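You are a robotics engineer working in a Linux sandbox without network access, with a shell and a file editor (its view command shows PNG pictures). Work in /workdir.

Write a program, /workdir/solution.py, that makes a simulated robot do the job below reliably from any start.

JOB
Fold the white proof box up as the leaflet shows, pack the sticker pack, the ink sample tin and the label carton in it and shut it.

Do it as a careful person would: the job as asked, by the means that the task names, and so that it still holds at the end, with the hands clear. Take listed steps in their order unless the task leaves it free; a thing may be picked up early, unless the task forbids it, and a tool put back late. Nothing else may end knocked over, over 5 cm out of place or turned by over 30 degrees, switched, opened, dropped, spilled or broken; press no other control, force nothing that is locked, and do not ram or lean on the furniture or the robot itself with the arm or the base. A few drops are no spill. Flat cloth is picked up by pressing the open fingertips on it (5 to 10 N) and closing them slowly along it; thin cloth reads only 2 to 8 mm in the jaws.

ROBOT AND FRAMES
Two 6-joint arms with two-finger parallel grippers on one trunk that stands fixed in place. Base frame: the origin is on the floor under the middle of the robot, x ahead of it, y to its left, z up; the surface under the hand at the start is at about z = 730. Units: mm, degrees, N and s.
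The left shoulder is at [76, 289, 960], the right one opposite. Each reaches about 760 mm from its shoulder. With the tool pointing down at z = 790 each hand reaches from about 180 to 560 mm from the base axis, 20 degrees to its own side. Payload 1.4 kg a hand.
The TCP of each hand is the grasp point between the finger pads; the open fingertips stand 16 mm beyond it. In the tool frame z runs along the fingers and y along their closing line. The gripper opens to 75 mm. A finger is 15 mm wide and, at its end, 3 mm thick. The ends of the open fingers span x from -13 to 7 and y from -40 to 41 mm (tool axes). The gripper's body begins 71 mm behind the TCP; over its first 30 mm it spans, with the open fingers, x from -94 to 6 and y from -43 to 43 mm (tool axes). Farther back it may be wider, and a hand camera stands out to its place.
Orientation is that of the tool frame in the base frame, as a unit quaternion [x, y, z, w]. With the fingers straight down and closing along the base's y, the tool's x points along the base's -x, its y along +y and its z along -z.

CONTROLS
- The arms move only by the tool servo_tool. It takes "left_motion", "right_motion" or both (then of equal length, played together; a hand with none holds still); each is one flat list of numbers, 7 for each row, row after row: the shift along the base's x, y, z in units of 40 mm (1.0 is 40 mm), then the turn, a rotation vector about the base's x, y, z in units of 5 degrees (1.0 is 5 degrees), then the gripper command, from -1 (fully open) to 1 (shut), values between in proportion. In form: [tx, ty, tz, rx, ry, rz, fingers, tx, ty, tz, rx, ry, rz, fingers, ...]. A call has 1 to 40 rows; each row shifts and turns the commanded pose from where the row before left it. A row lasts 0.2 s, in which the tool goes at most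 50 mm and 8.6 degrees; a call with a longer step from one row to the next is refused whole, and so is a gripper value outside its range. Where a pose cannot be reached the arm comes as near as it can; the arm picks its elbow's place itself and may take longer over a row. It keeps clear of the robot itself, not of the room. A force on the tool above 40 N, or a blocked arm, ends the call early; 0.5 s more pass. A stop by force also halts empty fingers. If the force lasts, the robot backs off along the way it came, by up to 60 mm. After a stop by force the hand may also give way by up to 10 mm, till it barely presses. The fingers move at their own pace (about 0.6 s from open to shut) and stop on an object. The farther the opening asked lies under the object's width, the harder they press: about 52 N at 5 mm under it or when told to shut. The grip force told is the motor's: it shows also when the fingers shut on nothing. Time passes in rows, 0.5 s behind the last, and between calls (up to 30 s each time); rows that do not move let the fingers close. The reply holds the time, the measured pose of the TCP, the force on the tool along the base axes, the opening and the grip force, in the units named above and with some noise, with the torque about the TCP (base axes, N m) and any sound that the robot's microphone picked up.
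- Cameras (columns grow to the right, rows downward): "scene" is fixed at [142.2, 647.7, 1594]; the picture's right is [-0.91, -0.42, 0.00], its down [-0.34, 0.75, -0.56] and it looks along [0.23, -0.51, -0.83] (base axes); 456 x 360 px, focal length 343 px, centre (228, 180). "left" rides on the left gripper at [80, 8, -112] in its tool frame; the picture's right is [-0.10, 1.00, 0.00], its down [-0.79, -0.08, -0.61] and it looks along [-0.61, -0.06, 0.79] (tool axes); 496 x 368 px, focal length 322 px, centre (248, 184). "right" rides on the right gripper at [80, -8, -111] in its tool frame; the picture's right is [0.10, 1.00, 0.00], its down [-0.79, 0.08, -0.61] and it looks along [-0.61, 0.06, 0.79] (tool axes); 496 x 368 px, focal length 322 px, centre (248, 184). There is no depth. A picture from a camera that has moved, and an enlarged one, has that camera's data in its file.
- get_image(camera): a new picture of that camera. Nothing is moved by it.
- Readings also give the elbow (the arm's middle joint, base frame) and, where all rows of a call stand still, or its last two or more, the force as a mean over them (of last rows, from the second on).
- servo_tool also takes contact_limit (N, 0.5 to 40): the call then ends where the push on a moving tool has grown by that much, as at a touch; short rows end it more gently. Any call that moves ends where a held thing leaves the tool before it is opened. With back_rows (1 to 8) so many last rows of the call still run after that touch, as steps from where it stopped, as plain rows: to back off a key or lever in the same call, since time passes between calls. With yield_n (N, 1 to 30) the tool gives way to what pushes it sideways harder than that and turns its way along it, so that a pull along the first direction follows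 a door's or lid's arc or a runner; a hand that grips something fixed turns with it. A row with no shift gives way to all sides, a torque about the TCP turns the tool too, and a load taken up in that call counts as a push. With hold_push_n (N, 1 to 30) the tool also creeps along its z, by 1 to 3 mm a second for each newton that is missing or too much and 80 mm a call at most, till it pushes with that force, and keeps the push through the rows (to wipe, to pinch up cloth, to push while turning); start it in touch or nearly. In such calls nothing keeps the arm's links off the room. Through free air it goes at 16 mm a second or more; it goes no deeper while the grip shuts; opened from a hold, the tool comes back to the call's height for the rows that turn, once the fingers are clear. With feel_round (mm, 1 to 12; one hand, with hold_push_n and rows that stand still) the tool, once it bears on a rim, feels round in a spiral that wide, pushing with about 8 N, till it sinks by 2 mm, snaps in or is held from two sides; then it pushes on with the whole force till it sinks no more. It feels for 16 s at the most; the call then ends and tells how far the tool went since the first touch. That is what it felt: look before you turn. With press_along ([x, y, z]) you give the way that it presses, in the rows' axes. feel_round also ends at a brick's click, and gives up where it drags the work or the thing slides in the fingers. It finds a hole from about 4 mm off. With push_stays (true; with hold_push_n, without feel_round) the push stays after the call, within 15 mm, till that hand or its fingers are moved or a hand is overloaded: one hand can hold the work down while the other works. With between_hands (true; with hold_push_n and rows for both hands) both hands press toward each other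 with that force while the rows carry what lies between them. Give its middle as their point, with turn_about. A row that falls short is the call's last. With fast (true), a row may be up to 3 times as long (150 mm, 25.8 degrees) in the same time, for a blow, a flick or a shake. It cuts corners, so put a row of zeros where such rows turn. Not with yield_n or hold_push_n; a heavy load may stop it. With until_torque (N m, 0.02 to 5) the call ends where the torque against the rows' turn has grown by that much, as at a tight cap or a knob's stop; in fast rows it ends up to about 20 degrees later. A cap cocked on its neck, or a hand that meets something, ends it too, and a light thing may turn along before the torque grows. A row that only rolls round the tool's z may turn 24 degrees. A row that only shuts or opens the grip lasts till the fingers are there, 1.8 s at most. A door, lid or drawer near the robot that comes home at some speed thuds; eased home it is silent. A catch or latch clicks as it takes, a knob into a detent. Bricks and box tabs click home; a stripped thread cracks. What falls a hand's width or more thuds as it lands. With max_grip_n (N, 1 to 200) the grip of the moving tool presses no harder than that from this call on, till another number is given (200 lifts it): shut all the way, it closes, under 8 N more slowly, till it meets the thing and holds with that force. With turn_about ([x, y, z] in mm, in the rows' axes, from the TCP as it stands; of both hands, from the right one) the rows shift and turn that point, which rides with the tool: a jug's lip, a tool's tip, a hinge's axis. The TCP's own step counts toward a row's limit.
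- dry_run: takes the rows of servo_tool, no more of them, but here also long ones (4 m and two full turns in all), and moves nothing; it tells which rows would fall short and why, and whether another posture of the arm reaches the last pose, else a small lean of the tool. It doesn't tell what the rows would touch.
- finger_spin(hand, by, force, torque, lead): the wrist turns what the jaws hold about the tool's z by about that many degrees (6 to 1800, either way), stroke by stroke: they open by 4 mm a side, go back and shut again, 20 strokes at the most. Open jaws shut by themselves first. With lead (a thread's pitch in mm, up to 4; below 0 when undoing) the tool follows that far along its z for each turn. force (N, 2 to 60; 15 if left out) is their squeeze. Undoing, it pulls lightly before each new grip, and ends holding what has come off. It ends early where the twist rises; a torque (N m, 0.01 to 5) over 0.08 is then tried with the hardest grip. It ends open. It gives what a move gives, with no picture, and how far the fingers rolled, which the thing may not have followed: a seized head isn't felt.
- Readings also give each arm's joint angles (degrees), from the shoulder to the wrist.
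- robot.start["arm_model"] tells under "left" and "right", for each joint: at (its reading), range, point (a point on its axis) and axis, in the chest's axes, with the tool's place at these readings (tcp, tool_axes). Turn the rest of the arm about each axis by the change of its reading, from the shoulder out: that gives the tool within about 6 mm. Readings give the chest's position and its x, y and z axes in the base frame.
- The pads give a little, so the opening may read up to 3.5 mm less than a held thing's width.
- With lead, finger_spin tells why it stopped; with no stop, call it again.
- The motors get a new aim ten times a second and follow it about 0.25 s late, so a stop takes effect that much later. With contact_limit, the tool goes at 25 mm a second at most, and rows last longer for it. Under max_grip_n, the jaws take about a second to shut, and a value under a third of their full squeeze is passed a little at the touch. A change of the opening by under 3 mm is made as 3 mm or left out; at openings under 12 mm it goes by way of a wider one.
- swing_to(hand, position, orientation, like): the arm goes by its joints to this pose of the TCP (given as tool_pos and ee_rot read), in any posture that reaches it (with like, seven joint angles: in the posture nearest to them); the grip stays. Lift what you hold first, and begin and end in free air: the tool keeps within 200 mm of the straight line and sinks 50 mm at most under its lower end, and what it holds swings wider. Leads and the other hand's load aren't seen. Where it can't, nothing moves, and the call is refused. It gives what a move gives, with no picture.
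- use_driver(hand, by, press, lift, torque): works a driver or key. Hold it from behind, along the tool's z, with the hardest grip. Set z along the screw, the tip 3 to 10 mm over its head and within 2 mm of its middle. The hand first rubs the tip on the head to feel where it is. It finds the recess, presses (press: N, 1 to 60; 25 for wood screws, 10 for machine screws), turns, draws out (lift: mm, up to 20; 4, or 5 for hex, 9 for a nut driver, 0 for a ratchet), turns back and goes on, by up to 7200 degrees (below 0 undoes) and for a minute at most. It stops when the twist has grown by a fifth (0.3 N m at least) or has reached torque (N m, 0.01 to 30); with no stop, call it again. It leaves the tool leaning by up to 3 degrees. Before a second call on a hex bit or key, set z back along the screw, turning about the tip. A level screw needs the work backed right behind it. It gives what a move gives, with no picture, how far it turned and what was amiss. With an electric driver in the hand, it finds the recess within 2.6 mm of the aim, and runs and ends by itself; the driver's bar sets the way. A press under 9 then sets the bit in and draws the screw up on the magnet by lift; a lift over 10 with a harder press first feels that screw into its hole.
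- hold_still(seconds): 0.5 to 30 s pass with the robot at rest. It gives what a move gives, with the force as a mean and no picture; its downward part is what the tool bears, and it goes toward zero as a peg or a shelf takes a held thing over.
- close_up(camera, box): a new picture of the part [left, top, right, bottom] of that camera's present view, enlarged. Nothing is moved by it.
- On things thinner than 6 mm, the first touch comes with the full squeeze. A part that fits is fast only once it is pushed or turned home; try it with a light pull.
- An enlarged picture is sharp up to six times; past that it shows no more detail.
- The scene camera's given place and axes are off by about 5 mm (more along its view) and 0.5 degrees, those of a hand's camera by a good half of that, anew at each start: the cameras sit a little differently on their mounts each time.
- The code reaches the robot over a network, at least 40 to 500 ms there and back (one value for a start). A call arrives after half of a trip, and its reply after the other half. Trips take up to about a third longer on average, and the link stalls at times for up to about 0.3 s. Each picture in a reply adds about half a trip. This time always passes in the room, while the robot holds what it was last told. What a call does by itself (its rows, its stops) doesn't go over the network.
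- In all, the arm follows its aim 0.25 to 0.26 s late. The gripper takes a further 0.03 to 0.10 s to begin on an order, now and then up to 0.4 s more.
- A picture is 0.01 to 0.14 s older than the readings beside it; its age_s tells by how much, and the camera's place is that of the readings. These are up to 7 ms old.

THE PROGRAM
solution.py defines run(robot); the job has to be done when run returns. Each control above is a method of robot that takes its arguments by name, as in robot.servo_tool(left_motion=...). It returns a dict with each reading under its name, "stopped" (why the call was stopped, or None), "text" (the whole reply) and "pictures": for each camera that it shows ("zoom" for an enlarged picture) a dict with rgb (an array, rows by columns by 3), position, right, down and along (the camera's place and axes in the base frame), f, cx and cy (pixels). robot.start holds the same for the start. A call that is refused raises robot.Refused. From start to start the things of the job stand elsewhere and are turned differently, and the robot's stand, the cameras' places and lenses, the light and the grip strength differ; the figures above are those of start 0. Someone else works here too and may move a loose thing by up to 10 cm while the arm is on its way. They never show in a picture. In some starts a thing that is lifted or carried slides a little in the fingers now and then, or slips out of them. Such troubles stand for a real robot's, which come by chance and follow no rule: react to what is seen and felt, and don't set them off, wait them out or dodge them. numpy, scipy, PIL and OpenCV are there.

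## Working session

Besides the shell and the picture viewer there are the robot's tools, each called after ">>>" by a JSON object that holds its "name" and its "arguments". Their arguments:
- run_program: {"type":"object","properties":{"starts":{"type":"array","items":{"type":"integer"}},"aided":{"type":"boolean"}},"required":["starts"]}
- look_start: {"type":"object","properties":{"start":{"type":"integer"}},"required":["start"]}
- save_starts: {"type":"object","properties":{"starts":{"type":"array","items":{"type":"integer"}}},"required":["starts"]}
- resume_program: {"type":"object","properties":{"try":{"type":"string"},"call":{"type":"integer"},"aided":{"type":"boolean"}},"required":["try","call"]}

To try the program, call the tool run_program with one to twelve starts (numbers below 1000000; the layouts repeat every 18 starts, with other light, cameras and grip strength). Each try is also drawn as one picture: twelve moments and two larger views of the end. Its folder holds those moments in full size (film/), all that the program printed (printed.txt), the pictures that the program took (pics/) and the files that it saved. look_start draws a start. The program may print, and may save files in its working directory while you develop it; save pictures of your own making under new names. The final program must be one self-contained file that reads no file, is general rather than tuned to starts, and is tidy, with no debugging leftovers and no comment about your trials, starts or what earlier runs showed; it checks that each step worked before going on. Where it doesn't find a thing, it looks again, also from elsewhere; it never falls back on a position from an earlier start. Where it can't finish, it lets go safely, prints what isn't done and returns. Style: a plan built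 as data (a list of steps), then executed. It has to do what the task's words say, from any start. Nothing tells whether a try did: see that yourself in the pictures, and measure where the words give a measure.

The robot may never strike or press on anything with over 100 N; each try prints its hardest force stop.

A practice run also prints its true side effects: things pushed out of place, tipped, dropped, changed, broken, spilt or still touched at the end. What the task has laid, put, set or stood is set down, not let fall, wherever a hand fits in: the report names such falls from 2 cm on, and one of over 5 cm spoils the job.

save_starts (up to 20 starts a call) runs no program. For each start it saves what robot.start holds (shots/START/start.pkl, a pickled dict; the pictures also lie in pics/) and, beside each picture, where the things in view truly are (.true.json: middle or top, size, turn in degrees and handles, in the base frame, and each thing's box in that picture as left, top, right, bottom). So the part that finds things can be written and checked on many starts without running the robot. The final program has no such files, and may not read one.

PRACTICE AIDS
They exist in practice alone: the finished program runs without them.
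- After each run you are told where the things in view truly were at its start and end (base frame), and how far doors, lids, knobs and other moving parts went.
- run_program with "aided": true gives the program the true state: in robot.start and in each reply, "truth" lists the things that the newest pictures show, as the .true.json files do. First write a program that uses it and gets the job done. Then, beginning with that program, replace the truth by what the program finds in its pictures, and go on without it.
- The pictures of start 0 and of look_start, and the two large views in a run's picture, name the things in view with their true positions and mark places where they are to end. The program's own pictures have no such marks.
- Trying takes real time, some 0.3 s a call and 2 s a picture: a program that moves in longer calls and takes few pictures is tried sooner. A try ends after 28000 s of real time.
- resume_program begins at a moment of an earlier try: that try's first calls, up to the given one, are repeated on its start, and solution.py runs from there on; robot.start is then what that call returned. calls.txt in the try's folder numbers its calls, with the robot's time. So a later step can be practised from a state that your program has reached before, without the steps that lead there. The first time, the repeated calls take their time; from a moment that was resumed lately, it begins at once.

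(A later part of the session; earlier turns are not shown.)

```bash
cd /workdir; ls; ls src dev; wc -l src/*; cat src/0_head* src/1_geometry* src/2_arms*
```

```text
build.py
dev
pics
runs
shots
solution.py
src
start0
dev:
__pycache__
an.py
base.py
built
cal.pkl
cal2.pkl
calfit.py
calrun.py
core.py
devjob.py
ed.py
harness.py
kin.py
l.sh
lib.py
maps.py
mock.py
offline.py
old
ops.py
rig.py
show.py
states
t.sh
tail.sh
v.sh
vis.py
x_all.py
x_flex.py
x_rat.py
x_sides.py
x_survey.py

src:
0_head.py
1_geometry.py
2_arms.py
3_box.py
4a_vision.py
4b_survey.py
5_hands.py
6_eyes.py
7_folding.py
8_lid.py
8b_packing.py
9_job.py
   13 src/0_head.py
   80 src/1_geometry.py
  171 src/2_arms.py
   95 src/3_box.py
  259 src/4a_vision.py
  105 src/4b_survey.py
  232 src/5_hands.py
  127 src/6_eyes.py
  202 src/7_folding.py
  142 src/8_lid.py
   83 src/8b_packing.py
  188 src/9_job.py
 1697 total
"""Folds the white proof box as its leaflet shows, packs the three things in it and shuts it."""
import re
from collections import namedtuple
from contextlib import suppress
from functools import lru_cache, partial, wraps
from itertools import chain, product

import cv2
import numpy as np
from scipy.ndimage import uniform_filter1d
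from scipy.optimize import least_squares
from scipy.spatial import cKDTree
from scipy.spatial.transform import Rotation as Rot
# ---------------------------------------------------------------- geometry

X, Y, Z = np.eye(3)
TABLE = 730.0


class Trouble(Exception):
    """A step cannot be done as planned."""


class OutOfReach(Trouble):
    """No posture of the arm serves."""


def vec(*a):
    return np.array(a, float)


def unit(v):
    return v / np.linalg.norm(v)


def turn(axis, deg):
    t = np.radians(deg)
    x, y, z = axis
    k = np.array([[0, -z, y], [z, 0, -x], [-y, x, 0]])
    return np.eye(3) + np.sin(t) * k + (1 - np.cos(t)) * k @ k


def rotvec(R):
    return np.degrees(Rot.from_matrix(R).as_rotvec())


def from_rotvec(v):
    n = np.linalg.norm(v)
    return turn(v / n, n) if n > 1e-9 else np.eye(3)


def cis(deg):
    return np.exp(1j * np.radians(deg))


def cos(deg):
    return np.cos(np.radians(deg))


def sin(deg):
    return np.sin(np.radians(deg))


def wrap(deg):
    return (deg + 180) % 360 - 180


class Frame:
    """A place and axes; maps local points to the frame's parent."""

    def __init__(self, p=(0, 0, 0), R=np.eye(3)):
        self.p, self.R = np.array(p, float), R

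    def __call__(self, pts):
        return np.asarray(pts, float) @ self.R.T + self.p

    def __mul__(self, other):
        return Frame(self(other.p), self.R @ other.R)

    def inv(self):
        return Frame(-self.R.T @ self.p, self.R.T)

    def shifted(self, by):
        return Frame(self.p + by, self.R)


def planar(x, y, yaw, z=TABLE):
    return Frame((x, y, z), turn(Z, yaw))


def about(point, axis, deg):
    R = turn(axis, deg)
    return Frame(point - R @ point, R)
# ---------------------------------------------------------------- arms

JOINTS = [0, 1, 3, 4, 5, 6]
STIFFNESS = vec(80, 80, 80, 10, 10, 10)          # N m per radian
FRICTION = vec(.15, .6, .4, .5, .2, .1)          # degrees by which a moving joint trails
SAG = vec(-.15, -.27, -.89, -1.1, .14, 0) / 50   # unread bending per degree of posture
SAG_ZERO = vec(40, 20, 95, 55, 90, 0)
MOST_LEAD = 115                                  # mm by which the aim may lie beyond the tool without a stop
STRETCHED = vec(0, 0, 90, 0, 90, 0)


class Chain:
    """Forward and inverse kinematics of one arm as its motors read it."""

    def __init__(self, start, hand):
        m = start['arm_model'][hand]
        chest = vec(0, 0, 960)
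        self.at = np.array(m['at'])[JOINTS]
        self.range = np.array(m['range'])[JOINTS]
        self.points = np.array(m['point'])[JOINTS] + chest
        self.axes = np.array([unit(np.array(a)) for a in np.array(m['axis'])[JOINTS]])
        self.tool = Frame(m['tcp'] + chest, Rot.from_matrix(np.array(m['tool_axes']).T).as_matrix())
        self.tool, self.points, self.axes = self.links(STRETCHED)
        self.at, self.axes = STRETCHED, np.round(self.axes)
        self.wrist = self.tool.inv()(vec(self.points[4, 0], *self.points[5, 1:]))

    def links(self, q):
        """The tool's frame, and each joint's point and axis."""
        F, points, axes = Frame(), [], []
        for p, a, d in zip(self.points, self.axes, q - self.at):
            points.append(F(p))
            axes.append(F.R @ a)
            F = F * about(p, a, d)
        return F * self.tool, np.array(points), np.array(axes)

    def solve(self, T):
        """Joint angles for a tool frame, and how many degrees they keep from their limits."""
        P, A = self.points, self.axes
        w = T(self.wrist) - P[0]
        az = np.arctan2(w[1], w[0])
        M = turn(Z, -np.degrees(az)) @ T.R @ self.tool.R.T
        pitch, side, roll = np.arctan2(-M[2, 0], M[0, 0]), np.arcsin(np.clip(M[1, 0], -1, 1)), np.arctan2(-M[1, 2], M[1, 1])
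        plane = (P[:, 0] - P[0, 0]) + 1j * (P[:, 2] - P[0, 2])
        upper, fore = plane[2] - plane[1], plane[3] - plane[2]
        d = np.hypot(w[0], w[1]) + 1j * w[2] - (P[4, 0] - P[3, 0]) * np.exp(-1j * pitch) - plane[1]
        c = (abs(d) ** 2 + abs(upper) ** 2 - abs(fore) ** 2) / (2 * abs(d) * abs(upper))
        elbow = abs(upper) * np.exp(1j * (np.angle(d) + np.arccos(np.clip(c, -1, 1))))
        q2, q23 = -np.angle(elbow / upper), -np.angle((d - elbow) / fore)
        q = STRETCHED + wrap(np.degrees([az * A[0, 2], q2, q23 - q2, pitch - q23, side * A[4, 2], roll * A[5, 0]]))
        stretch = (abs(upper) + abs(fore) - abs(d) - 4) / 2
        return q, min((q - self.range[:, 0]).min(), (self.range[:, 1] - q).min(), stretch)


class Way:
    """One leg of a motion: where the tool goes, its opening, and the forces it is to put on things there."""

    def __init__(self, tool=None, width=None, push=(), twist=(0, 0, 0), rows=None, speed=25, by_joints=False):
        self.twist = 1000 * np.array(twist, float)
        self.tool, self.width, self.push, self.rows, self.speed, self.by_joints = tool, width, push, rows, speed, by_joints


class Arm:
    """One arm: its true pose from the readings, and rows that make up for its soft, sticky joints."""

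    def __init__(self, start, hand):
        self.hand, self.chain = hand, Chain(start, hand)
        self.error = np.zeros(15)       # joint offsets, shift of the foot, shift and turn of the camera; learnt from pictures
        self.read(start)
        p = start['pictures'][hand]
        axes = Rot.from_matrix(np.array([p['right'], p['down'], p['along']]).T).as_matrix()
        self.mount = self.told.inv() * Frame(p['position'], axes)
        self.width = self.opening
        self.resync()

    def read(self, reply):
        h = self.hand
        self.q = np.array(reply[h + '_joint angles'])[JOINTS]
        self.told = Frame(reply[h + '_tool_pos'], Rot.from_quat(reply[h + '_ee_rot']).as_matrix())
        self.opening, self.force = reply[h + '_gripper_width'], np.array(reply[h + '_contact_force'])
        self.torque, self.squeeze = np.array(reply[h + '_wrist_torque']), reply[h + '_gripper_force']

    def resync(self):
        """After a stop the robot's aim is where the tool stands."""
        self.command, self.goal, self.wrench = self.told, self.q.copy(), np.zeros(6)
        self.slide, self.extra, self.lost = np.zeros(6), np.zeros(6), False

    def lose(self, aim, rows):
        """After a row that fell short the robot's aim lies somewhere near that row's end."""
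        self.resync()
        for row in np.array(rows):
            aim = Frame(aim.p + 40 * row[:3], from_rotvec(5 * row[3:6]) @ aim.R)
        self.command, self.lost = aim, True

    def true(self, q=None, error=None):
        q, e = self.q if q is None else q, self.error if error is None else error
        T = self.chain.links(q + e[:6] + SAG * (q - SAG_ZERO))[0]
        return Frame(T.p + e[6:9], T.R)

    def camera(self, q, error=None):
        e = self.error if error is None else error
        return self.true(q, e) * Frame(self.mount.p + e[9:12], self.mount.R @ from_rotvec(e[12:]))

    def miss(self, T):
        return np.linalg.norm(self.true()(tip()) - T(tip()))

    def solve(self, T):
        q, _ = self.chain.solve(Frame(T.p - self.error[6:9], T.R))
        q = (q - self.error[:6] + SAG * SAG_ZERO) / (1 + SAG)
        return q, min(_, (q - self.chain.range[:, 0]).min(), (self.chain.range[:, 1] - q).min())

    def rows(self, ways):
        out, before = [], dict(vars(self))
        for way in ways:
            q0, T0, w0 = self.goal, self.true(self.goal), self.wrench
            T1 = T0 if way.tool is None else way.tool
            q1, w1 = self.solve(T1)[0], np.r_[0, 0, 0, way.twist]
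            for at, force in way.push:
                w1 += np.r_[force, np.cross(T1.R @ at, force)]
            swing = rotvec(T1.R @ T0.R.T)
            n = way.rows or int(np.ceil(max(1, np.linalg.norm(T1.p - T0.p) / way.speed, np.linalg.norm(swing) / min(7.5, way.speed / 4),
                                            np.linalg.norm((w1 - w0)[:3]) / 4)))
            if way.width is not None:
                self.width = way.width
            for f in np.arange(1, n + 1) / n:
                q, margin = (q0 + f * (q1 - q0), 9) if way.by_joints else self.solve(
                    Frame(T0.p + f * (T1.p - T0.p), from_rotvec(f * swing) @ T0.R))
                if margin < -2:
                    vars(self).update(before)
                    raise OutOfReach(f'the {self.hand} hand does not reach')
                out += self.step(q, w0 + f * (w1 - w0))
        return out

    def load(self, q, wrench):
        """How far each joint's aim has to lie ahead for a force and torque, and how far the tool's aim then does."""
        T, P, A = self.chain.links(q)
        load = (np.cross(A, T.p - P) @ wrench[:3] + A @ wrench[3:]) / 1000 / STIFFNESS
        lead = np.linalg.norm(load @ np.cross(A, T.p - P))
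        return np.degrees(load) * min(1, MOST_LEAD / (1e-9 + lead)), lead

    def within_limits(self, q):
        return np.clip(q, *(self.chain.range + (.5, -.5)).T)

    def pressing(self, q, force):
        """The joints' aim for a downward force."""
        return self.within_limits(q + self.load(q, vec(0, 0, -force, 0, 0, 0))[0])

    def step(self, q, wrench):
        load = self.load(q, wrench)[0]
        pressing = (np.abs(load) > 1) & (np.abs(q - self.goal) < .6)
        self.slide = np.where(pressing, np.sign(load), np.clip(self.slide + (q - self.goal) / .15, -1, 1))
        self.goal, self.wrench = q, wrench
        T = self.chain.links(self.within_limits(q + self.extra + FRICTION * self.slide + load))[0]
        shift, swing = T.p - self.command.p, rotvec(T.R @ self.command.R.T)
        n = int(np.ceil(max(1, np.linalg.norm(shift) / 49, np.linalg.norm(swing) / 8.4)))
        self.command = T
        return [[*shift / 40 / n, *swing / 5 / n, float(np.clip(1 - self.width / 37.5, -1, 1))]] * n

    def insist(self, gain=.8):
        """Under a load that is not known well: aim farther by what the joints still miss."""
        most = np.degrees(vec(5, 9, 7, 3, 3, 2) / STIFFNESS)
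        self.extra = np.clip(self.extra + gain * (self.goal - self.q), -most, most)


def tip(side=0, width=0):
    """The end of a finger (side 1 or -1), or the point between both, in the tool frame."""
    return vec(-3, side * width / 2, 16)


def placed(R, at, point=tip()):
    """The tool frame with axes R that has its given point at a place."""
    return Frame(at - R @ point, R)
```

```bash
cd /workdir; cat src/3_box* src/5_hands* src/6_eyes*
```

```text
# ---------------------------------------------------------------- the box

MID = 1.5
HINGES = {  # panel: parent, point of the crease in the flat blank, way out from it, length
    'left side': (None, (-91.5, 0), (-1, 0), 48.6),
    'right side': (None, (91.5, 0), (1, 0), 48.6),
    'left front ear': ('left side', (-116, -83.2), (0, -1), 58.5),
    'right front ear': ('right side', (116, -83.2), (0, -1), 58.5),
    'left back ear': ('left side', (-116, 83.2), (0, 1), 56.8),
    'right back ear': ('right side', (116, 83.2), (0, 1), 56.8),
    'front wall': (None, (0, -86.6), (0, -1), 50.1),
    'wall top': ('front wall', (0, -136.7), (0, -1), 6.7),
    'inner wall': ('wall top', (0, -143.4), (0, -1), 46),
    'back wall': (None, (0, 86.5), (0, 1), 49.9),
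    'lid': ('back wall', (0, 136.4), (0, 1), 163.1),
    'lid flap': ('lid', (0, 299.5), (0, 1), 40.7),
    'left lid wing': ('lid', (-86.8, 232), (-1, 0), 41.2),
    'right lid wing': ('lid', (86.8, 232), (1, 0), 41.2),
}
HALVES = {  # the right half of each panel's outline in the flat blank, or the whole of a right panel
    None: [(91.5, -86.6), (91.5, 86.5)],
    'side': [(91.5, -83.3), (140.1, -83.3), (140.1, 83.3), (91.5, 83.3)],
    'front ear': [(93.4, -83.2), (93.4, -141.7), (127.8, -141.7), (138.6, -121), (138.6, -83.2)],
    'back ear': [(138.6, 83.2), (138.6, 120), (128.3, 140), (93.4, 140), (93.4, 83.2)],
    'front wall': [(91.4, -136.7), (91.4, -86.6)],
    'wall top': [(87.6, -143.4), (88, -136.7)],
    'inner wall': [(32.3, -189.4), (34, -192.6), (65, -192.6), (66.7, -189.4), (85, -189.4), (87.6, -143.4)],
    'back wall': [(91, 86.5), (91, 136.4)],
    'lid': [(86.8, 136.4), (86.8, 299.5)],
    'lid flap': [(82, 299.5), (69.3, 340.2)],
    'lid wing': [(86.8, 142), (95, 144.7), (103, 150.4), (113, 162), (121, 173.5), (128, 188), (128, 275.7), (86.8, 291.3)],
}


def outline(name):
    """A panel's corners, counter-clockwise."""
    if name in HALVES:
        half = np.array(HALVES[name])
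        return np.r_[half, half[::-1] * (-1, 1)]
    side, kind = name.split(' ', 1)
    return np.array(HALVES[kind]) if side == 'right' else np.array(HALVES[kind])[::-1] * (-1, 1)


def along_edges(corners, step):
    return np.concatenate([np.linspace(a, b, 1 + int(np.linalg.norm(b - a) / step), endpoint=False)
                           for a, b in zip(corners, np.roll(corners, -1, 0))])


def lineage(name):
    """The creases that carry a panel."""
    return [] if name is None else [name, *lineage(HINGES[name][0])]


PANELS = [None, *HINGES]
CARRIES = np.array([[hinge in lineage(name) for hinge in HINGES] for name in PANELS])
RIMS = {name: np.insert(along_edges(outline(name), 12), 2, MID, axis=1) for name in HINGES}
RIMS['lid'] = np.r_[RIMS['lid'], list(product(range(-60, 61, 30), range(165, 280, 28), [MID]))]


class Box:
    """Where the blank lies and how far each crease is folded."""

    def __init__(self, pose, angle=None):
        self.pose, self.angle = vec(*pose), angle or dict.fromkeys(HINGES, 0.0)
        self.panels = {None: planar(*pose)}

    def frame(self):
        return self.panels[None]

    def panel(self, name):
        """Maps the flat blank's points of a panel to where they are."""
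        if name not in self.panels:
            parent, at, out, _ = HINGES[name]
            self.panels[name] = self.panel(parent) * about(vec(*at, MID), (out[1], -out[0], 0), self.angle[name])
        return self.panels[name]

    def crease(self, name):
        """On the parent's underside: x out over the crease, y along it, z to the inner face."""
        parent, at, out, _ = HINGES[name]
        out = vec(*out, 0)
        return self.panel(parent) * Frame((*at, 0), np.array([out, (-out[1], out[0], 0), Z]).T)

    def moved(self, pose):
        return Box(pose, self.angle)

    def bent(self, angles):
        return Box(self.pose, {**self.angle, **angles})

    def rims(self, but=()):
        return np.concatenate([self.panel(name)(RIMS[name]) for name in HINGES if name not in but])

    def raised(self, but=()):
        """Points on the panels that stand up."""
        points = self.rims(but)
        return points[points[:, 2] > TABLE + 8]
# ---------------------------------------------------------------- moving the hands

OPEN = 75
CRUISE = 72      # the fingertips' height over the table on their way
DOWN = np.diag([-1., 1, -1])
PARK = {'left': (290, 480, 900), 'right': (300, -330, 930)}
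HOME = {'left': (360, 250, 950), 'right': (360, -250, 950)}
HULL = np.array([(-44, 0, -90, 62), (-44, 0, -135, 52), (-44, 0, -175, 48), (80, 0, -112, 34), (30, 0, -110, 30), (-20, 0, -40, 34)], float)
BLOCKS = np.array([[(-94, -43, -101), (6, 43, -71)], [(-80, -38, -200), (-8, 38, -101)],
                   [(0, -12, -125), (70, 12, -100)], [(62, -24, -140), (106, 24, -98)]], float)
WITH_FINGERS = np.r_[BLOCKS, [[(-13, -43, -71), (7, 43, 16)]]]
CORNERS = np.array([c for low, high in BLOCKS for c in product(*zip(low, high))])


def fingers(tilt=0, lean=0, flip=1):
    """Tool axes in a crease's frame: fingers down, closing across the crease, leaned along it, then tilted inward."""
    return turn(Y, -tilt) @ turn(X, lean) @ np.array([flip * Y, flip * X, -Z]).T


def spheres(arm, q):
    """Balls that cover the hand and its arm, down to the shoulder."""
    T, P, _ = arm.chain.links(q)
    links = [(*(P[i] + f * (P[i + 1] - P[i])), 42) for i in (2, 1) for f in np.linspace(1, .2, 5)]
    return np.r_[np.c_[T(HULL[:, :3]), HULL[:, 3]], links, [(*P[1], 46)]]


def silhouette(arm, other):
    """Balls within which a hand's camera may see the robot."""
    digits = [(*T((x, side * (hand.opening / 2 + y), z)), r) for hand in (arm, other) for T in [hand.true()] for side in (1, -1)
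              for x, y, z, r in ((-3, 0, 8, 17), (-10, 5, -16, 26), (-20, 10, -44, 36), (-35, 18, -72, 52))]
    return np.r_[digits, spheres(other, other.q) + (0, 0, 0, 12), [(90, y, 860, 95) for y in range(-420, 421, 70)]]


def gap(A, B):
    return (np.linalg.norm(A[:, None, :3] - B[:, :3], axis=2) - A[:, None, 3] - B[:, 3]).min()


def trunk_gap(balls):
    outside = np.maximum(np.abs(balls[:, :3] - (46, 0, 857)) - (116, 432, 18), 0)
    return (np.linalg.norm(outside, axis=1) - balls[:, 3]).min() - 20


def room(T, points, blocks=BLOCKS):
    """How far the hand's body and camera keep from the table and from these points."""
    local = T.inv()(points)[:, None]
    outside = np.linalg.norm(np.maximum(np.maximum(blocks[:, 0] - local, local - blocks[:, 1]), 0), axis=2)
    return min(outside.min(initial=99), T(CORNERS)[:, 2].min() - TABLE)


def lowest(T):
    return T(np.r_[CORNERS, [tip(1, OPEN), tip(-1, OPEN)]])[:, 2].min() - TABLE


def aims(arm, poses, press):
    """The joints' aims while the hand presses down at the lowest of these tool frames."""
    heights = [T(tip())[2] for T in poses]
    return [arm.pressing(arm.solve(T)[0], press) for T, z in zip(poses, heights) if press and z < min(heights) + 35]


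def flat(rows):
    return [float(x) for row in rows for x in row]


# What a hand has to reach: the options, each option's tool frames and cost, the panels that it may touch, and how hard it presses down.
Reach = namedtuple('Reach', 'arm options poses cost but press', defaults=[(), 0])


def action(steps):
    """An action first yields what its hand has to reach, and goes on with the option that is chosen."""
    @wraps(steps)
    def do(self, *args):
        running = steps(self, *args)
        with suppress(StopIteration):
            running.send(self.choose(next(running)))
    do.reach = lambda self, *args: next(steps(self, *args))
    return do


class Hands:
    """Both arms: playing motions, and choosing poses that they reach."""

    def __init__(self, robot):
        self.robot = robot
        self.left, self.right = self.arms = [Arm(robot.start, hand) for hand in ('left', 'right')]
        self.box, self.things, self.sounds = Box((420, 100, 0)), np.zeros((0, 3)), ''
        self.edge, self.wall = 0, 630       # where the table begins (x), and how far to the left it is known to be free (y)

    def other(self, arm):
        return self.left if arm is self.right else self.right

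    def read(self, reply):
        self.sounds += ''.join(re.findall('heard:.*', reply['text']))
        for arm in self.arms:
            arm.read(reply)
        return reply['text']

    def play(self, *parts, **options):
        """Runs (arm, ways) pairs together; tells whether they ran to their end."""
        aims = {arm: arm.command for arm, _ in parts}
        rows = {arm: arm.rows(ways) for arm, ways in parts}
        n = max(map(len, rows.values()))
        rows = {arm: r + [[0] * 6 + r[-1][6:]] * (n - len(r)) for arm, r in rows.items()}
        for i in range(0, n, 40):
            text = self.read(self.robot.servo_tool(**{arm.hand + '_motion': flat(r[i:i + 40]) for arm, r in rows.items()}, **options))
            short = re.search(r'out of reach.*?row (\d+)', text)
            if 'the commanded pose is now the measured one' in text:
                for arm in rows:
                    arm.resync()
                return False
            if short:
                for arm in rows:
                    arm.lose(aims[arm], rows[arm][:i + int(short[1])])
                return False
        return True

    def move(self, arm, *ways, **options):
        return self.play((arm, ways), **options)

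    def wait(self, seconds):
        self.read(self.robot.hold_still(seconds=seconds))

    def settle(self, arm, T, tolerance, tries=3):
        """Aims farther as long as the fingertips fall short of a tool frame."""
        for _ in range(tries):
            if arm.miss(T) < tolerance:
                break
            arm.insist()
            self.move(arm, Way(T, speed=10))

    def track(self, arm, T, width=None, tolerance=2.5, speed=10, **options):
        """Goes to a tool frame against a load that is not known."""
        self.move(arm, Way(T, width, speed=speed), **options)
        self.settle(arm, T, tolerance)

    def over(self, arm, T):
        """Tool frames from above the hand to above T, along which it passes over the walls and clear of all else."""
        points, rated = np.r_[self.box.raised(), self.things], []
        for height in range(CRUISE, 290, 20):
            up = []
            for F in (arm.true(), T):
                rise = max(0, height - lowest(F))
                up.append(next((U for f in (1, .75, .5) for U in [F.shifted(f * rise * Z)] if arm.solve(U)[1] > 0), F))
            q0, q1 = (arm.solve(U)[0] for U in up)
            between = [arm.true(q0 + f * (q1 - q0)) for f in np.linspace(0, 1, 10)[1:-1]]
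            rated.append((min(min(lowest(F) - CRUISE + 20, room(F, points, WITH_FINGERS)) for F in between), [up[0], *between, up[1]]))
            if rated[-1][0] > 12:
                break
        return max(rated, key=lambda r: r[0])[1]

    def anchor(self, arm):
        """Sets the robot's aim anew where a row that fell short has left it in doubt."""
        T = arm.told
        try:
            self.read(self.robot.swing_to(hand=arm.hand, position=flat([T.p]), orientation=flat([Rot.from_matrix(T.R).as_quat()])))
        except self.robot.Refused:
            return
        arm.resync()
        arm.command = T

    def travel(self, arm, T, width=None, tolerance=.8):
        """Up, over the box and down to a tool frame."""
        for detour in ([], [], [Way(Frame(HOME[arm.hand], DOWN), speed=36, by_joints=True)]):
            first, *_, last = self.over(arm, T)
            arm.extra[:] = 0
            if arm.lost:
                self.move(arm, Way(first, speed=30))
                self.anchor(arm)
            if self.move(arm, Way(first, speed=30), *detour, Way(last, width, speed=36, by_joints=True), Way(T)):
                return self.settle(arm, T, tolerance)
        raise Trouble(f'the {arm.hand} hand is held up on its way')

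    def park(self, arm):
        T = Frame(PARK[arm.hand], DOWN)
        if arm.miss(T) > 40:
            self.travel(arm, T, tolerance=40)

    def let_go(self, arm):
        T = arm.true(arm.goal)
        self.move(arm, Way(T, rows=2), Way(T.shifted(60 * Z)))

    def ease(self, arm, poses, points, press=0, alone=False):
        """How comfortably an arm takes these tool frames: degrees from joint limits, or millimetres from things."""
        worst, postures = 12, []
        for T in poses:
            q, margin = arm.solve(T)
            x, _, z = T(tip())
            worst = min(worst, margin, x - self.edge + 12 if z < TABLE + 7 else 99)
            if worst < 0:
                return worst - 20
            postures.append(q)
        worst = min(worst, *(room(T, points) - 3 for T in poses))
        beside = spheres(self.other(arm), self.other(arm).q)
        for q in postures + aims(arm, poses, press):
            if worst > 0:
                balls = spheres(arm, q)
                free = min(trunk_gap(balls[:-2]), gap(balls[:len(HULL)], balls[-5:]), self.wall - (balls[:, 1] + balls[:, 3]).max())
                worst = min(worst, free / 2, 99 if alone else gap(balls, beside) / 2)
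        return worst

    def passes(self, arm, poses, press=0):
        """Asks the robot whether it would go over to these tool frames and through them."""
        rows, last = [], arm.command
        for q in [arm.solve(T)[0] for T in (*self.over(arm, poses[0]), *poses)] + aims(arm, poses, press):
            T = arm.chain.links(q)[0]
            rows.append([*(T.p - last.p) / 40, *rotvec(T.R @ last.R.T) / 5, 0])
            last = T
        try:
            return 'would fall short' not in self.robot.dry_run(**{arm.hand + '_motion': flat(rows)})['text']
        except self.robot.Refused:
            return False

    def rated(self, reach, alone):
        """Each option with its ease."""
        points = np.r_[self.box.raised(reach.but), self.things]
        return ((option, self.ease(reach.arm, reach.poses(*option), points, reach.press, alone)) for option in reach.options)

    def ranked(self, reach, alone=False):
        """The options whose tool frames can be taken, the best first."""
        costs = {option: reach.cost(*option) - ease for option, ease in self.rated(reach, alone) if ease > .5}
        return sorted(costs, key=costs.get)

    def choose(self, reach):
        for option in self.ranked(reach)[:12]:
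            if self.passes(reach.arm, reach.poses(*option), reach.press):
                return option
        raise OutOfReach(f'the {reach.arm.hand} hand does not reach')

    def swept(self, act, arm, *args):
        """Balls that cover the arm throughout an action."""
        reach = act.reach(self, arm, *args)
        frames = [T for option in self.ranked(reach, alone=True)[:1] for T in reach.poses(*option)]
        return np.concatenate([spheres(arm, arm.q), *(spheres(arm, arm.solve(T)[0]) for T in frames)])
# ---------------------------------------------------------------- looking

BESIDE = [(350, -80), (540, -80), (580, -330), (380, -330)]     # spots from which the table's right part is seen
VIEWS = [(330, 0, 15), (300, 40, 40), (380, -60, 10), (420, 90, 10)]      # distance, side and slant of the looks at the box
SIGHT = unit(vec(0, -.2, 1))    # in a camera's axes: the part of its picture that the fingers leave free


def viewpoint(arm, target, distance, yaw, pitch=0, lean=0):
    """The tool frame from which the hand's camera looks at a target."""
    R = turn(Z, yaw) @ turn(Y, pitch) @ turn(X, lean) @ DOWN
    return Frame(target - R @ (distance * arm.mount.R @ SIGHT + arm.mount.p), R)


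class Eyes(Hands):
    """Taking pictures, and what is learnt from them."""

    def __init__(self, robot):
        super().__init__(robot)
        self.leaflet, self.board, self.items = None, None, {}

    def shoot(self, arm, reply=None):
        reply = reply or self.robot.get_image(camera=arm.hand)
        return Picture(arm, reply['pictures'][arm.hand], silhouette(arm, self.other(arm)))

    def view(self, arm, T):
        self.travel(arm, T, 0, tolerance=99)
        self.wait(.5)
        return self.shoot(arm)

    def peer(self, arm, target, distance, side=0, slant=10):
        """A picture of a target, from as near to the wished distance, side and slant as the arm comes."""
        def cost(far, yaw, pitch, lean):
            return .05 * abs(far - distance) + .1 * (abs(yaw - side) + abs(lean)) + .2 * abs(pitch - slant)
        options = product((distance, .85 * distance), (side - 30, side, side + 30), range(-20, 41, 15), (-20, 0, 20))
        how = self.choose(Reach(arm, options, lambda *how: [viewpoint(arm, target, *how)], cost))
        return self.view(arm, viewpoint(arm, target, *how))

    def find_blank(self):
        pictures = [self.shoot(arm, self.robot.start) for arm in self.arms]
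        places = [(self.left, (300, 300, 1000)), (self.right, (300, -200, 1000)), (self.left, (250, 150, 1040))]
        for picture in chain(pictures, (self.view(arm, Frame(place, turn(Y, 15) @ DOWN)) for arm, place in places)):
            fit = sight(self.box, picture, 250, 180, 10)
            if fit:
                self.box = fit.box
                return
        raise Trouble('the blank is not to be seen')

    def varied_views(self, arm, count=12):
        """Tool frames with the blank in view that differ as much as they can, none of them beyond it."""
        poses, B = [], self.box.frame()
        for u, v, *how in np.random.default_rng(0).uniform((-40, -80, 230, -130, -25, -35), (40, 160, 400, 130, 40, 35), (900, 6)):
            T = viewpoint(arm, B((u, v, 0)), *how)
            corners = T(np.r_[CORNERS, [tip()]])
            if ((T.R @ arm.mount.R @ SIGHT)[2] < -.68 and lowest(T) > 90 and corners[:, 0].max() < B.p[0] + 130 and corners[:, 1].max() < 560
                    and self.ease(arm, [T], self.things) > 8):
                poses.append(T)
        q = np.array([arm.solve(T)[0] for T in poses] + [arm.q])
        apart, picked = np.linalg.norm((q[:, None] - q) * (1, 1, 1, 1, 1, .5), axis=2), [len(poses)]
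        for _ in range(min(count, len(poses))):
            picked.append(apart[picked].min(0).argmax())
        last = picked.pop(0)
        while picked:
            last = picked.pop(apart[last, picked].argmin())
            yield poses[last]

    def learn_arms(self):
        """Learns each arm's errors from many views of the flat blank; returns the pictures."""
        pictures, sightings = [], []
        for arm in self.arms[::-1]:
            self.park(self.other(arm))
            for T in self.varied_views(arm):
                if self.passes(arm, [T]):
                    pictures.append(self.view(arm, T))
                    sightings += filter(None, [sight(self.box, pictures[-1], 64, 10, 4)])
                    if len(sightings) % 4 == 1:
                        self.box = self.box.moved(calibrate(self.arms, self.box.pose, sightings))
            if sum(fit.pictures[0].arm is arm for fit in sightings) < 5:
                raise Trouble(f'the {arm.hand} camera does not see the blank')
        self.box = self.box.moved(calibrate(self.arms, self.box.pose, sightings))
        return pictures

    def survey(self):
        """Finds the blank, learns the arms' errors, and maps the table."""
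        self.find_blank()
        self.park(self.left)
        pictures = [self.peer(self.right, vec(*spot, TABLE), 420) for spot in BESIDE]
        pictures += self.learn_arms()
        for picture in pictures:
            picture.camera = picture.arm.camera(picture.q)
        for spots in ([], [(280, 200), (560, 300)], [(280, -200), (600, -150)]):
            for x, y in spots:
                arm = self.left if y > 0 else self.right
                self.park(self.other(arm))
                pictures.append(self.peer(arm, vec(x, y, TABLE), 420))
            self.edge, self.leaflet = table_edge(self.box, pictures), leaflet_points(self.box, pictures)
            self.board = board_points(pictures, self.edge)
            if self.leaflet is not None and self.board is not None:
                break
        else:
            raise Trouble('the leaflet or the board is not to be seen')
        for name in ITEMS:
            place, miss = min((find_item(name, picture, BOARD_FLOOR) for picture in pictures[:4]), key=lambda f: f[1])
            self.items[name] = place if miss < 4 else np.r_[self.board.mean(0)[:2], BOARD_FLOOR, 0]
        self.wall = max(self.wall, self.box.frame()([(-90, 340, 0), (90, 340, 0)])[:, 1].max())
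        self.list_things()

    def list_things(self):
        self.things = np.concatenate([self.leaflet, self.board, *(item_corners(*item) for item in self.items.items())])

    def locate(self, pictures, loose, *search):
        """The model of the box that these pictures bear out best, near what is known."""
        box = self.box.moved(search_pose(self.box, pictures, *search, but=loose)[0])
        for name in loose:
            box = box.bent({name: search_angle(box, pictures, name)})
        return Fit(box, pictures, angles=[8 if name in loose else 2.5 for name in HINGES])

    def look(self, arm, *loose, at=(0, 0, 0)):
        """Finds anew where the box is and how these creases are folded."""
        pictures = []
        for view in VIEWS:
            pictures.append(self.peer(arm, self.box.frame()(at), *view))
            for search in ((21, 7.2, 3), (120, 40, 6)) if len(pictures) > bool(loose) else ():
                fit = self.locate(pictures, loose, *search)
                if fit.share() > .6 and all(fit.share(name) > .45 for name in loose):
                    self.box = fit.box
                    return fit
        raise Trouble('the box is not to be made out')
```

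```bash
cd /workdir; cat src/7_folding*
```

```text
# ---------------------------------------------------------------- folding

SPRING = .59    # the share of its deepest fold that a crease keeps
ALONG = {'side': (-40, -20, 0, 20, 40), 'wall': (-15, 0, 15), 'wing': (-20, 0, 20), 'flap': (-20, 0, 20)}
SIDES = ['left side', 'right side']
EARS = ['left back ear', 'right back ear', 'left front ear', 'right front ear']
TRAY = dict.fromkeys(['left side', 'right side', 'left front ear', 'right front ear', 'front wall', 'wall top', 'inner wall'], 90)


def corner_drop(lean):
    """How far a leaning finger's corner stands out under the middle of its end."""
    return 5 * abs(sin(lean))


class Folder(Eyes):
    """Moving the blank, and folding its panels."""

    @action
    def slide(self, arm, pose):
        """Presses on the box's floor with the open fingertips and slides it to a place, without turning it."""
        def grips(yaw, lean):
            return [F * placed(turn(Z, yaw) @ fingers(0, lean), (3 + corner_drop(lean)) * Z) for F in (self.box.frame(), planar(*pose))]
        T0, T1 = grips(*(yield Reach(arm, product(range(0, 360, 30), range(-30, 31, 15)), grips, lambda yaw, lean: .2 * abs(lean), press=14)))
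        down = [(tip(), -14 * Z)]
        drag = [(tip(), -14 * Z + 6 * (T1.p - T0.p) / (10 + np.linalg.norm(T1.p - T0.p)))]
        self.travel(arm, T0.shifted(20 * Z), OPEN, tolerance=3)
        self.move(arm, Way(T0, speed=10), Way(T0, push=down), Way(T0, push=drag), Way(T1, push=drag, speed=12), Way(T1, push=drag, rows=3))
        T = arm.true()
        self.move(arm, Way(T, push=down, rows=2), Way(T, rows=1), Way(T.shifted(45 * Z)))
        self.box = self.box.moved(pose)

    def handles(self):
        return [name for name in SIDES if self.box.angle[name] > 48]

    @action
    def carry(self, arm, pose):
        """Takes a standing side by its faces, and slides and turns the box to a place."""
        def grip(box, side, along, flip, lean, r=32):
            angle = box.angle[SIDES[side]]
            return box.crease(SIDES[side]) * placed(fingers(angle - 90, lean, flip), vec(r * cos(angle), along, MID + r * sin(angle)))

        def poses(*how):
            return [grip(box, *how, r) for box in (self.box, self.box.moved(pose)) for r in (70, 32)]
        options = product(map(SIDES.index, self.handles()), (0, -25, 25), (1, -1), (0, -20, 20))
        above, T0, after, T1 = poses(*(yield Reach(arm, options, poses, lambda side, along, flip, lean: .1 * (abs(along) + abs(lean)))))
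        self.travel(arm, above, 26, tolerance=2)
        self.move(arm, Way(T0, speed=15), Way(None, 0, rows=5), max_grip_n=30)
        self.move(arm, Way(T1.shifted(Z), speed=12), Way(None, rows=2), Way(None, 24, rows=4), Way(after))
        self.box = self.box.moved(pose)

    @action
    def hold(self, arm, spots, work):
        """Presses the blank down at one of these spots with the shut fingertips, well clear of the other hand's work."""
        def pose(u, v, yaw, lean, z=2):
            return self.box.frame() * placed(turn(Z, yaw) @ fingers(0, lean), vec(u, v, z + corner_drop(lean)))
        options = [(*spot, yaw, lean) for spot in spots for yaw in range(0, 360, 30) for lean in range(-40, 41, 20)]
        swept = self.swept(*work)
        how = yield Reach(arm, options, lambda *how: [pose(*how), pose(*how, 70)],
                          lambda *how: .05 * abs(how[3]) - .4 * min(70, gap(spheres(arm, arm.solve(pose(*how))[0]), swept)), press=16)
        self.travel(arm, pose(*how, 15), 0, tolerance=3)
        self.move(arm, Way(pose(*how, 3), speed=10), Way(pose(*how), push=[(tip(), -16 * Z)]))

    @action
    def ratchet(self, arm, name, top, press=20):
        """One finger holds the blank down inside a crease, the other bites the panel's edge, and the hand tips over."""
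        C, length, now = self.box.crease(name), HINGES[name][3], max(0, self.box.angle[name])
        first, last = (length * cis(a) + 8 for a in (now, top))
        span, tilts = first.real, {min(np.angle(last / first, True), t) for t in (52, 46, 40)}

        def pose(along, flip, w, tilt, z=2):
            return C * placed(fingers(tilt, 0, flip), vec(-8, along, z), tip(-flip, w))

        def poses(along, flip, most):
            return [*(pose(along, flip, span, t) for t in (most, 0, most / 2)), pose(along, flip, span + 8, 0, 60)]

        def cost(along, flip, most):
            return .02 * abs(along) + .05 * arm.load(arm.solve(pose(along, flip, length, 25))[0], vec(0, 0, -20, 0, 0, 0))[1] - .8 * most
        along, flip, most = yield Reach(arm, product(ALONG[name[-4:]], (1, -1), tilts), poses, cost, [name], press + 4)
        at = partial(pose, along, flip)

        def way(w, tilt, ask, down, lift=0, pull=0, **timing):
            return Way(at(w, tilt), ask, [(tip(-flip, w), -down * Z), (tip(flip, w), lift * Z - pull * C.R[:, 0])], **timing)
        self.travel(arm, at(span + 9, -3, 14 + length * sin(now)), span + 9, tolerance=1.2)
        self.move(arm, Way(at(span + 9, -3, 4), speed=12), way(span + 9, -3, span + 9, press - 2, -6))
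        self.move(arm, way(span, -3, span - 22, press - 2, -6, 3, rows=6), max_grip_n=14)
        held = np.clip(arm.opening, span - 8, span + 4)
        self.move(arm, *[way(held, t, span - 22, press + more, lift, pull, rows=2)
                         for t, more, lift, pull in ((3, 2, 2, 4), (9, 1, 3, 4), (18, 0, 4, 3))], max_grip_n=14)
        self.move(arm, *[way(held - .1 * (t - 18), t, span - 22, press - 1, 4, 2, rows=2) for t in np.linspace(18, most, 5)[1:]], max_grip_n=12)
        self.wait(6)
        w = min(arm.opening + 25, OPEN)
        self.move(arm, way(w, most, w, press, rows=3), way(w, 6, w, 6, speed=24), Way(at(w, 6, 4)), Way(at(w, 6, 16 + length)), max_grip_n=45)

    @action
    def roll(self, arm, name, top):
        """Takes a standing panel by its faces and bends it over."""
        C, now = self.box.crease(name), self.box.angle[name]
        start, end = max(now, 75), min(88, SPRING * top + 8)

        def pose(along, flip, angle, r=10):
            return C * placed(fingers(angle - 90, 0, flip), vec(r * cos(angle), along, MID + r * sin(angle)))

        def poses(along, flip, most):
            return [*(pose(along, flip, a) for a in np.linspace(most, start, 3)), pose(along, flip, start, 60)]
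        along, flip, top = yield Reach(arm, product(ALONG[name[-4:]], (1, -1), {min(top, t) for t in range(128, 153, 3)}), poses,
                                       lambda along, flip, most: .02 * abs(along) - most, [name], 10)
        at, w = partial(pose, along, flip), 26 + 2 * HINGES[name][3] * sin(start - now)
        self.travel(arm, at(start, 55), w, tolerance=1.5)
        self.move(arm, Way(at(start, 10 + w / 2 * cos(start)), speed=15), Way(at(start), 0, rows=6), max_grip_n=45)
        self.move(arm, *[Way(at(start + f * (top - start)), push=[(tip(), -(3 + 7 * f) * Z)], twist=-.6 * f * C.R[:, 1], rows=1) for f in np.linspace(0, 1, 16)])
        self.wait(12)
        self.move(arm, *[Way(at(a), rows=1) for a in np.linspace(top, end, 10)], Way(None, 30, rows=3), Way(at(end, 60)))

    @action
    def lay(self, arm, name, top):
        """One finger holds the blank down well inside a crease while the other closes on the standing panel and lays it over."""
        C, length, now = self.box.crease(name), HINGES[name][3], self.box.angle[name]
        foot, path = -min(OPEN - 8 - length * cos(now), length + 4), []
        for angle in np.linspace(now, top, 9):
            spot = (.68 * length - 2j) * cis(angle) - foot
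            tilt = np.angle(spot, True)
            path.append((angle, max(abs(spot), length * cos(angle - tilt) - foot * cos(tilt)), tilt))

        def pose(along, flip, w, tilt, z=2):
            return C * placed(fingers(tilt, 0, flip), vec(foot, along, z), tip(-flip, w))

        def cost(along, flip):
            return .02 * abs(along) + .05 * arm.load(arm.solve(pose(along, flip, length, 25))[0], vec(0, 0, -20, 0, 0, 0))[1]
        along, flip = yield Reach(arm, product(ALONG[name[-4:]], (1, -1)), lambda *how: [pose(*how, OPEN, 1, 60), *(pose(*how, *p[1:]) for p in path[::-3])],
                                  cost, [name], 24)
        at = partial(pose, along, flip)

        def way(w, tilt, down=0, **timing):
            return Way(at(w, tilt), w, [(tip(-flip, w), -20 * Z), (tip(flip, w), -down * Z)], **timing)
        self.travel(arm, at(OPEN, 1, 14 + length * sin(now)), OPEN, tolerance=1.5)
        self.move(arm, Way(at(OPEN, 1, 4), speed=12), way(OPEN, 1))
        self.move(arm, way(OPEN, .6 * path[0][2]), *[way(w, tilt, max(0, -6 * cos(a)), rows=2) for a, w, tilt in path], max_grip_n=45)
        self.wait(10)
        self.move(arm, way(min(arm.opening + 25, OPEN), path[-1][2], rows=3), way(OPEN, 4, speed=24), Way(at(OPEN, 4, 4)), Way(at(OPEN, 4, 16 + length)))

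    @action
    def roll_ear(self, arm, name, top):
        """Takes an upright ear by its faces and turns it round its crease."""
        side, at, out, _ = HINGES[name]
        outward, start = np.sign(at[0]), self.box.angle[name]

        def pose(flip, lean, wall, angle, up=0):
            R = np.array([np.cross(flip * Z, -outward * X), flip * Z, -outward * X]).T @ turn(Y, lean)
            return self.box.bent({side: wall, name: angle}).panel(name) * placed(R, vec(outward * (116 + up), at[1] + 36 * out[1], MID))

        def poses(*how):
            return [pose(*how, start, 50), *(pose(*how, a) for a in np.linspace(start, top, 4)), pose(*how, 80, 50)]
        how = yield Reach(arm, product((1, -1), (0, -10, 10, -20, 20), (84, 88)), poses, lambda flip, lean, wall: .2 * abs(lean) + .3 * (wall - 84))
        self.travel(arm, pose(*how, start, 36), 30, tolerance=2)
        self.move(arm, Way(pose(*how, start), speed=15))
        self.move(arm, Way(None, 0, rows=4), max_grip_n=24)
        self.move(arm, *[Way(pose(*how, a), rows=1) for a in np.linspace(start, top, 21)[1:]])
        self.wait(15)
        self.move(arm, *[Way(pose(*how, a), rows=1) for a in np.linspace(top, 78, 10)[1:]], Way(None, 24, rows=3), Way(pose(*how, 78, 50)))

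    @action
    def roll_front(self, arm):
        """Lifts the front wall with one finger, then folds the inner wall over the ears and down between the fingers."""
        C = self.box.crease('front wall')
        edge = C.inv()(self.box.panel('inner wall')((0, -189.4, 0)))[0]

        def pose(lean, flip, out, z, w, tilt):
            lean *= np.clip((70 - out) / 70, 0, 1)
            return C * placed(fingers(tilt, lean, flip), vec(out, -35, z + corner_drop(lean)), tip(-flip, w))
        # the inner fingertip's way out from the crease and up, the opening and the tilt
        under = [(edge + 14, 4, 0, -30), (edge - 8, 5, 0, -30), (edge - 12, 22, 0, -32), (72, 41, 0, -35), (56, 56, 0, -38),
                 (39, 68, 0, -40), (20, 76, 0, -40), (0, 80, 0, -35), (-14, 78, 0, -30)]
        over = [(-22, 68, 0, -25), (-25, 56, 50, -20), (-25, 45, 50, -15), (-22, 34, 40, -10)]
        down = [(-17, 18, 24, -5), (-9, 5, 12, 0)]
        how = yield Reach(arm, product((20, 30), (1, -1)), lambda *how: [pose(*how, *p) for p in (under[0], under[5], over[0], over[3], down[1])],
                          lambda lean, flip: .1 * lean)
        self.travel(arm, pose(*how, *under[0]), 0, tolerance=1.5)
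        for p in under[1:] + over + down:
            self.track(arm, pose(*how, *p), p[2], max_grip_n=200)
        self.pinch = C.inv() * pose(*how, *down[-1])
        self.box = self.box.bent({**TRAY, 'wall top': 60, 'inner wall': 120})

    @action
    def press_top(self, arm, other):
        """Presses on the front wall's top while the other hand eases the inner wall's tabs over their slots."""
        C = self.box.crease('front wall')

        def pose(yaw, lean, tilt, z):
            return C * placed(turn(Y, -tilt) @ turn(X, lean) @ turn(Z, yaw) @ fingers(), vec(-4, 72, z))
        how = yield Reach(arm, product((60, 90, 120, 240, 270, 300), (-20, -10), (10, 20)), lambda *how: [pose(*how, 70), pose(*how, 52)],
                          lambda yaw, lean, tilt: -.2 * (abs(lean) + tilt), press=35)
        self.travel(arm, pose(*how, 66), 0)
        self.move(arm, Way(pose(*how, 55), speed=8))
        for force, w in ((20, 12), (28, 11), (33, 14), (35, 0), (35, 12), (35, 16)):
            self.move(arm, Way(pose(*how, 53), push=[(tip(), -force * Z)]))
            self.move(other, Way(C * self.pinch, w, push=[(tip(), -5 * Z)], rows=8), max_grip_n=30)
            if self.sounds.count('click') >= 2:
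                break
        self.let_go(arm)
        self.move(other, Way(None, 26, rows=3))
        self.let_go(other)
        self.box = self.box.bent(TRAY)
```

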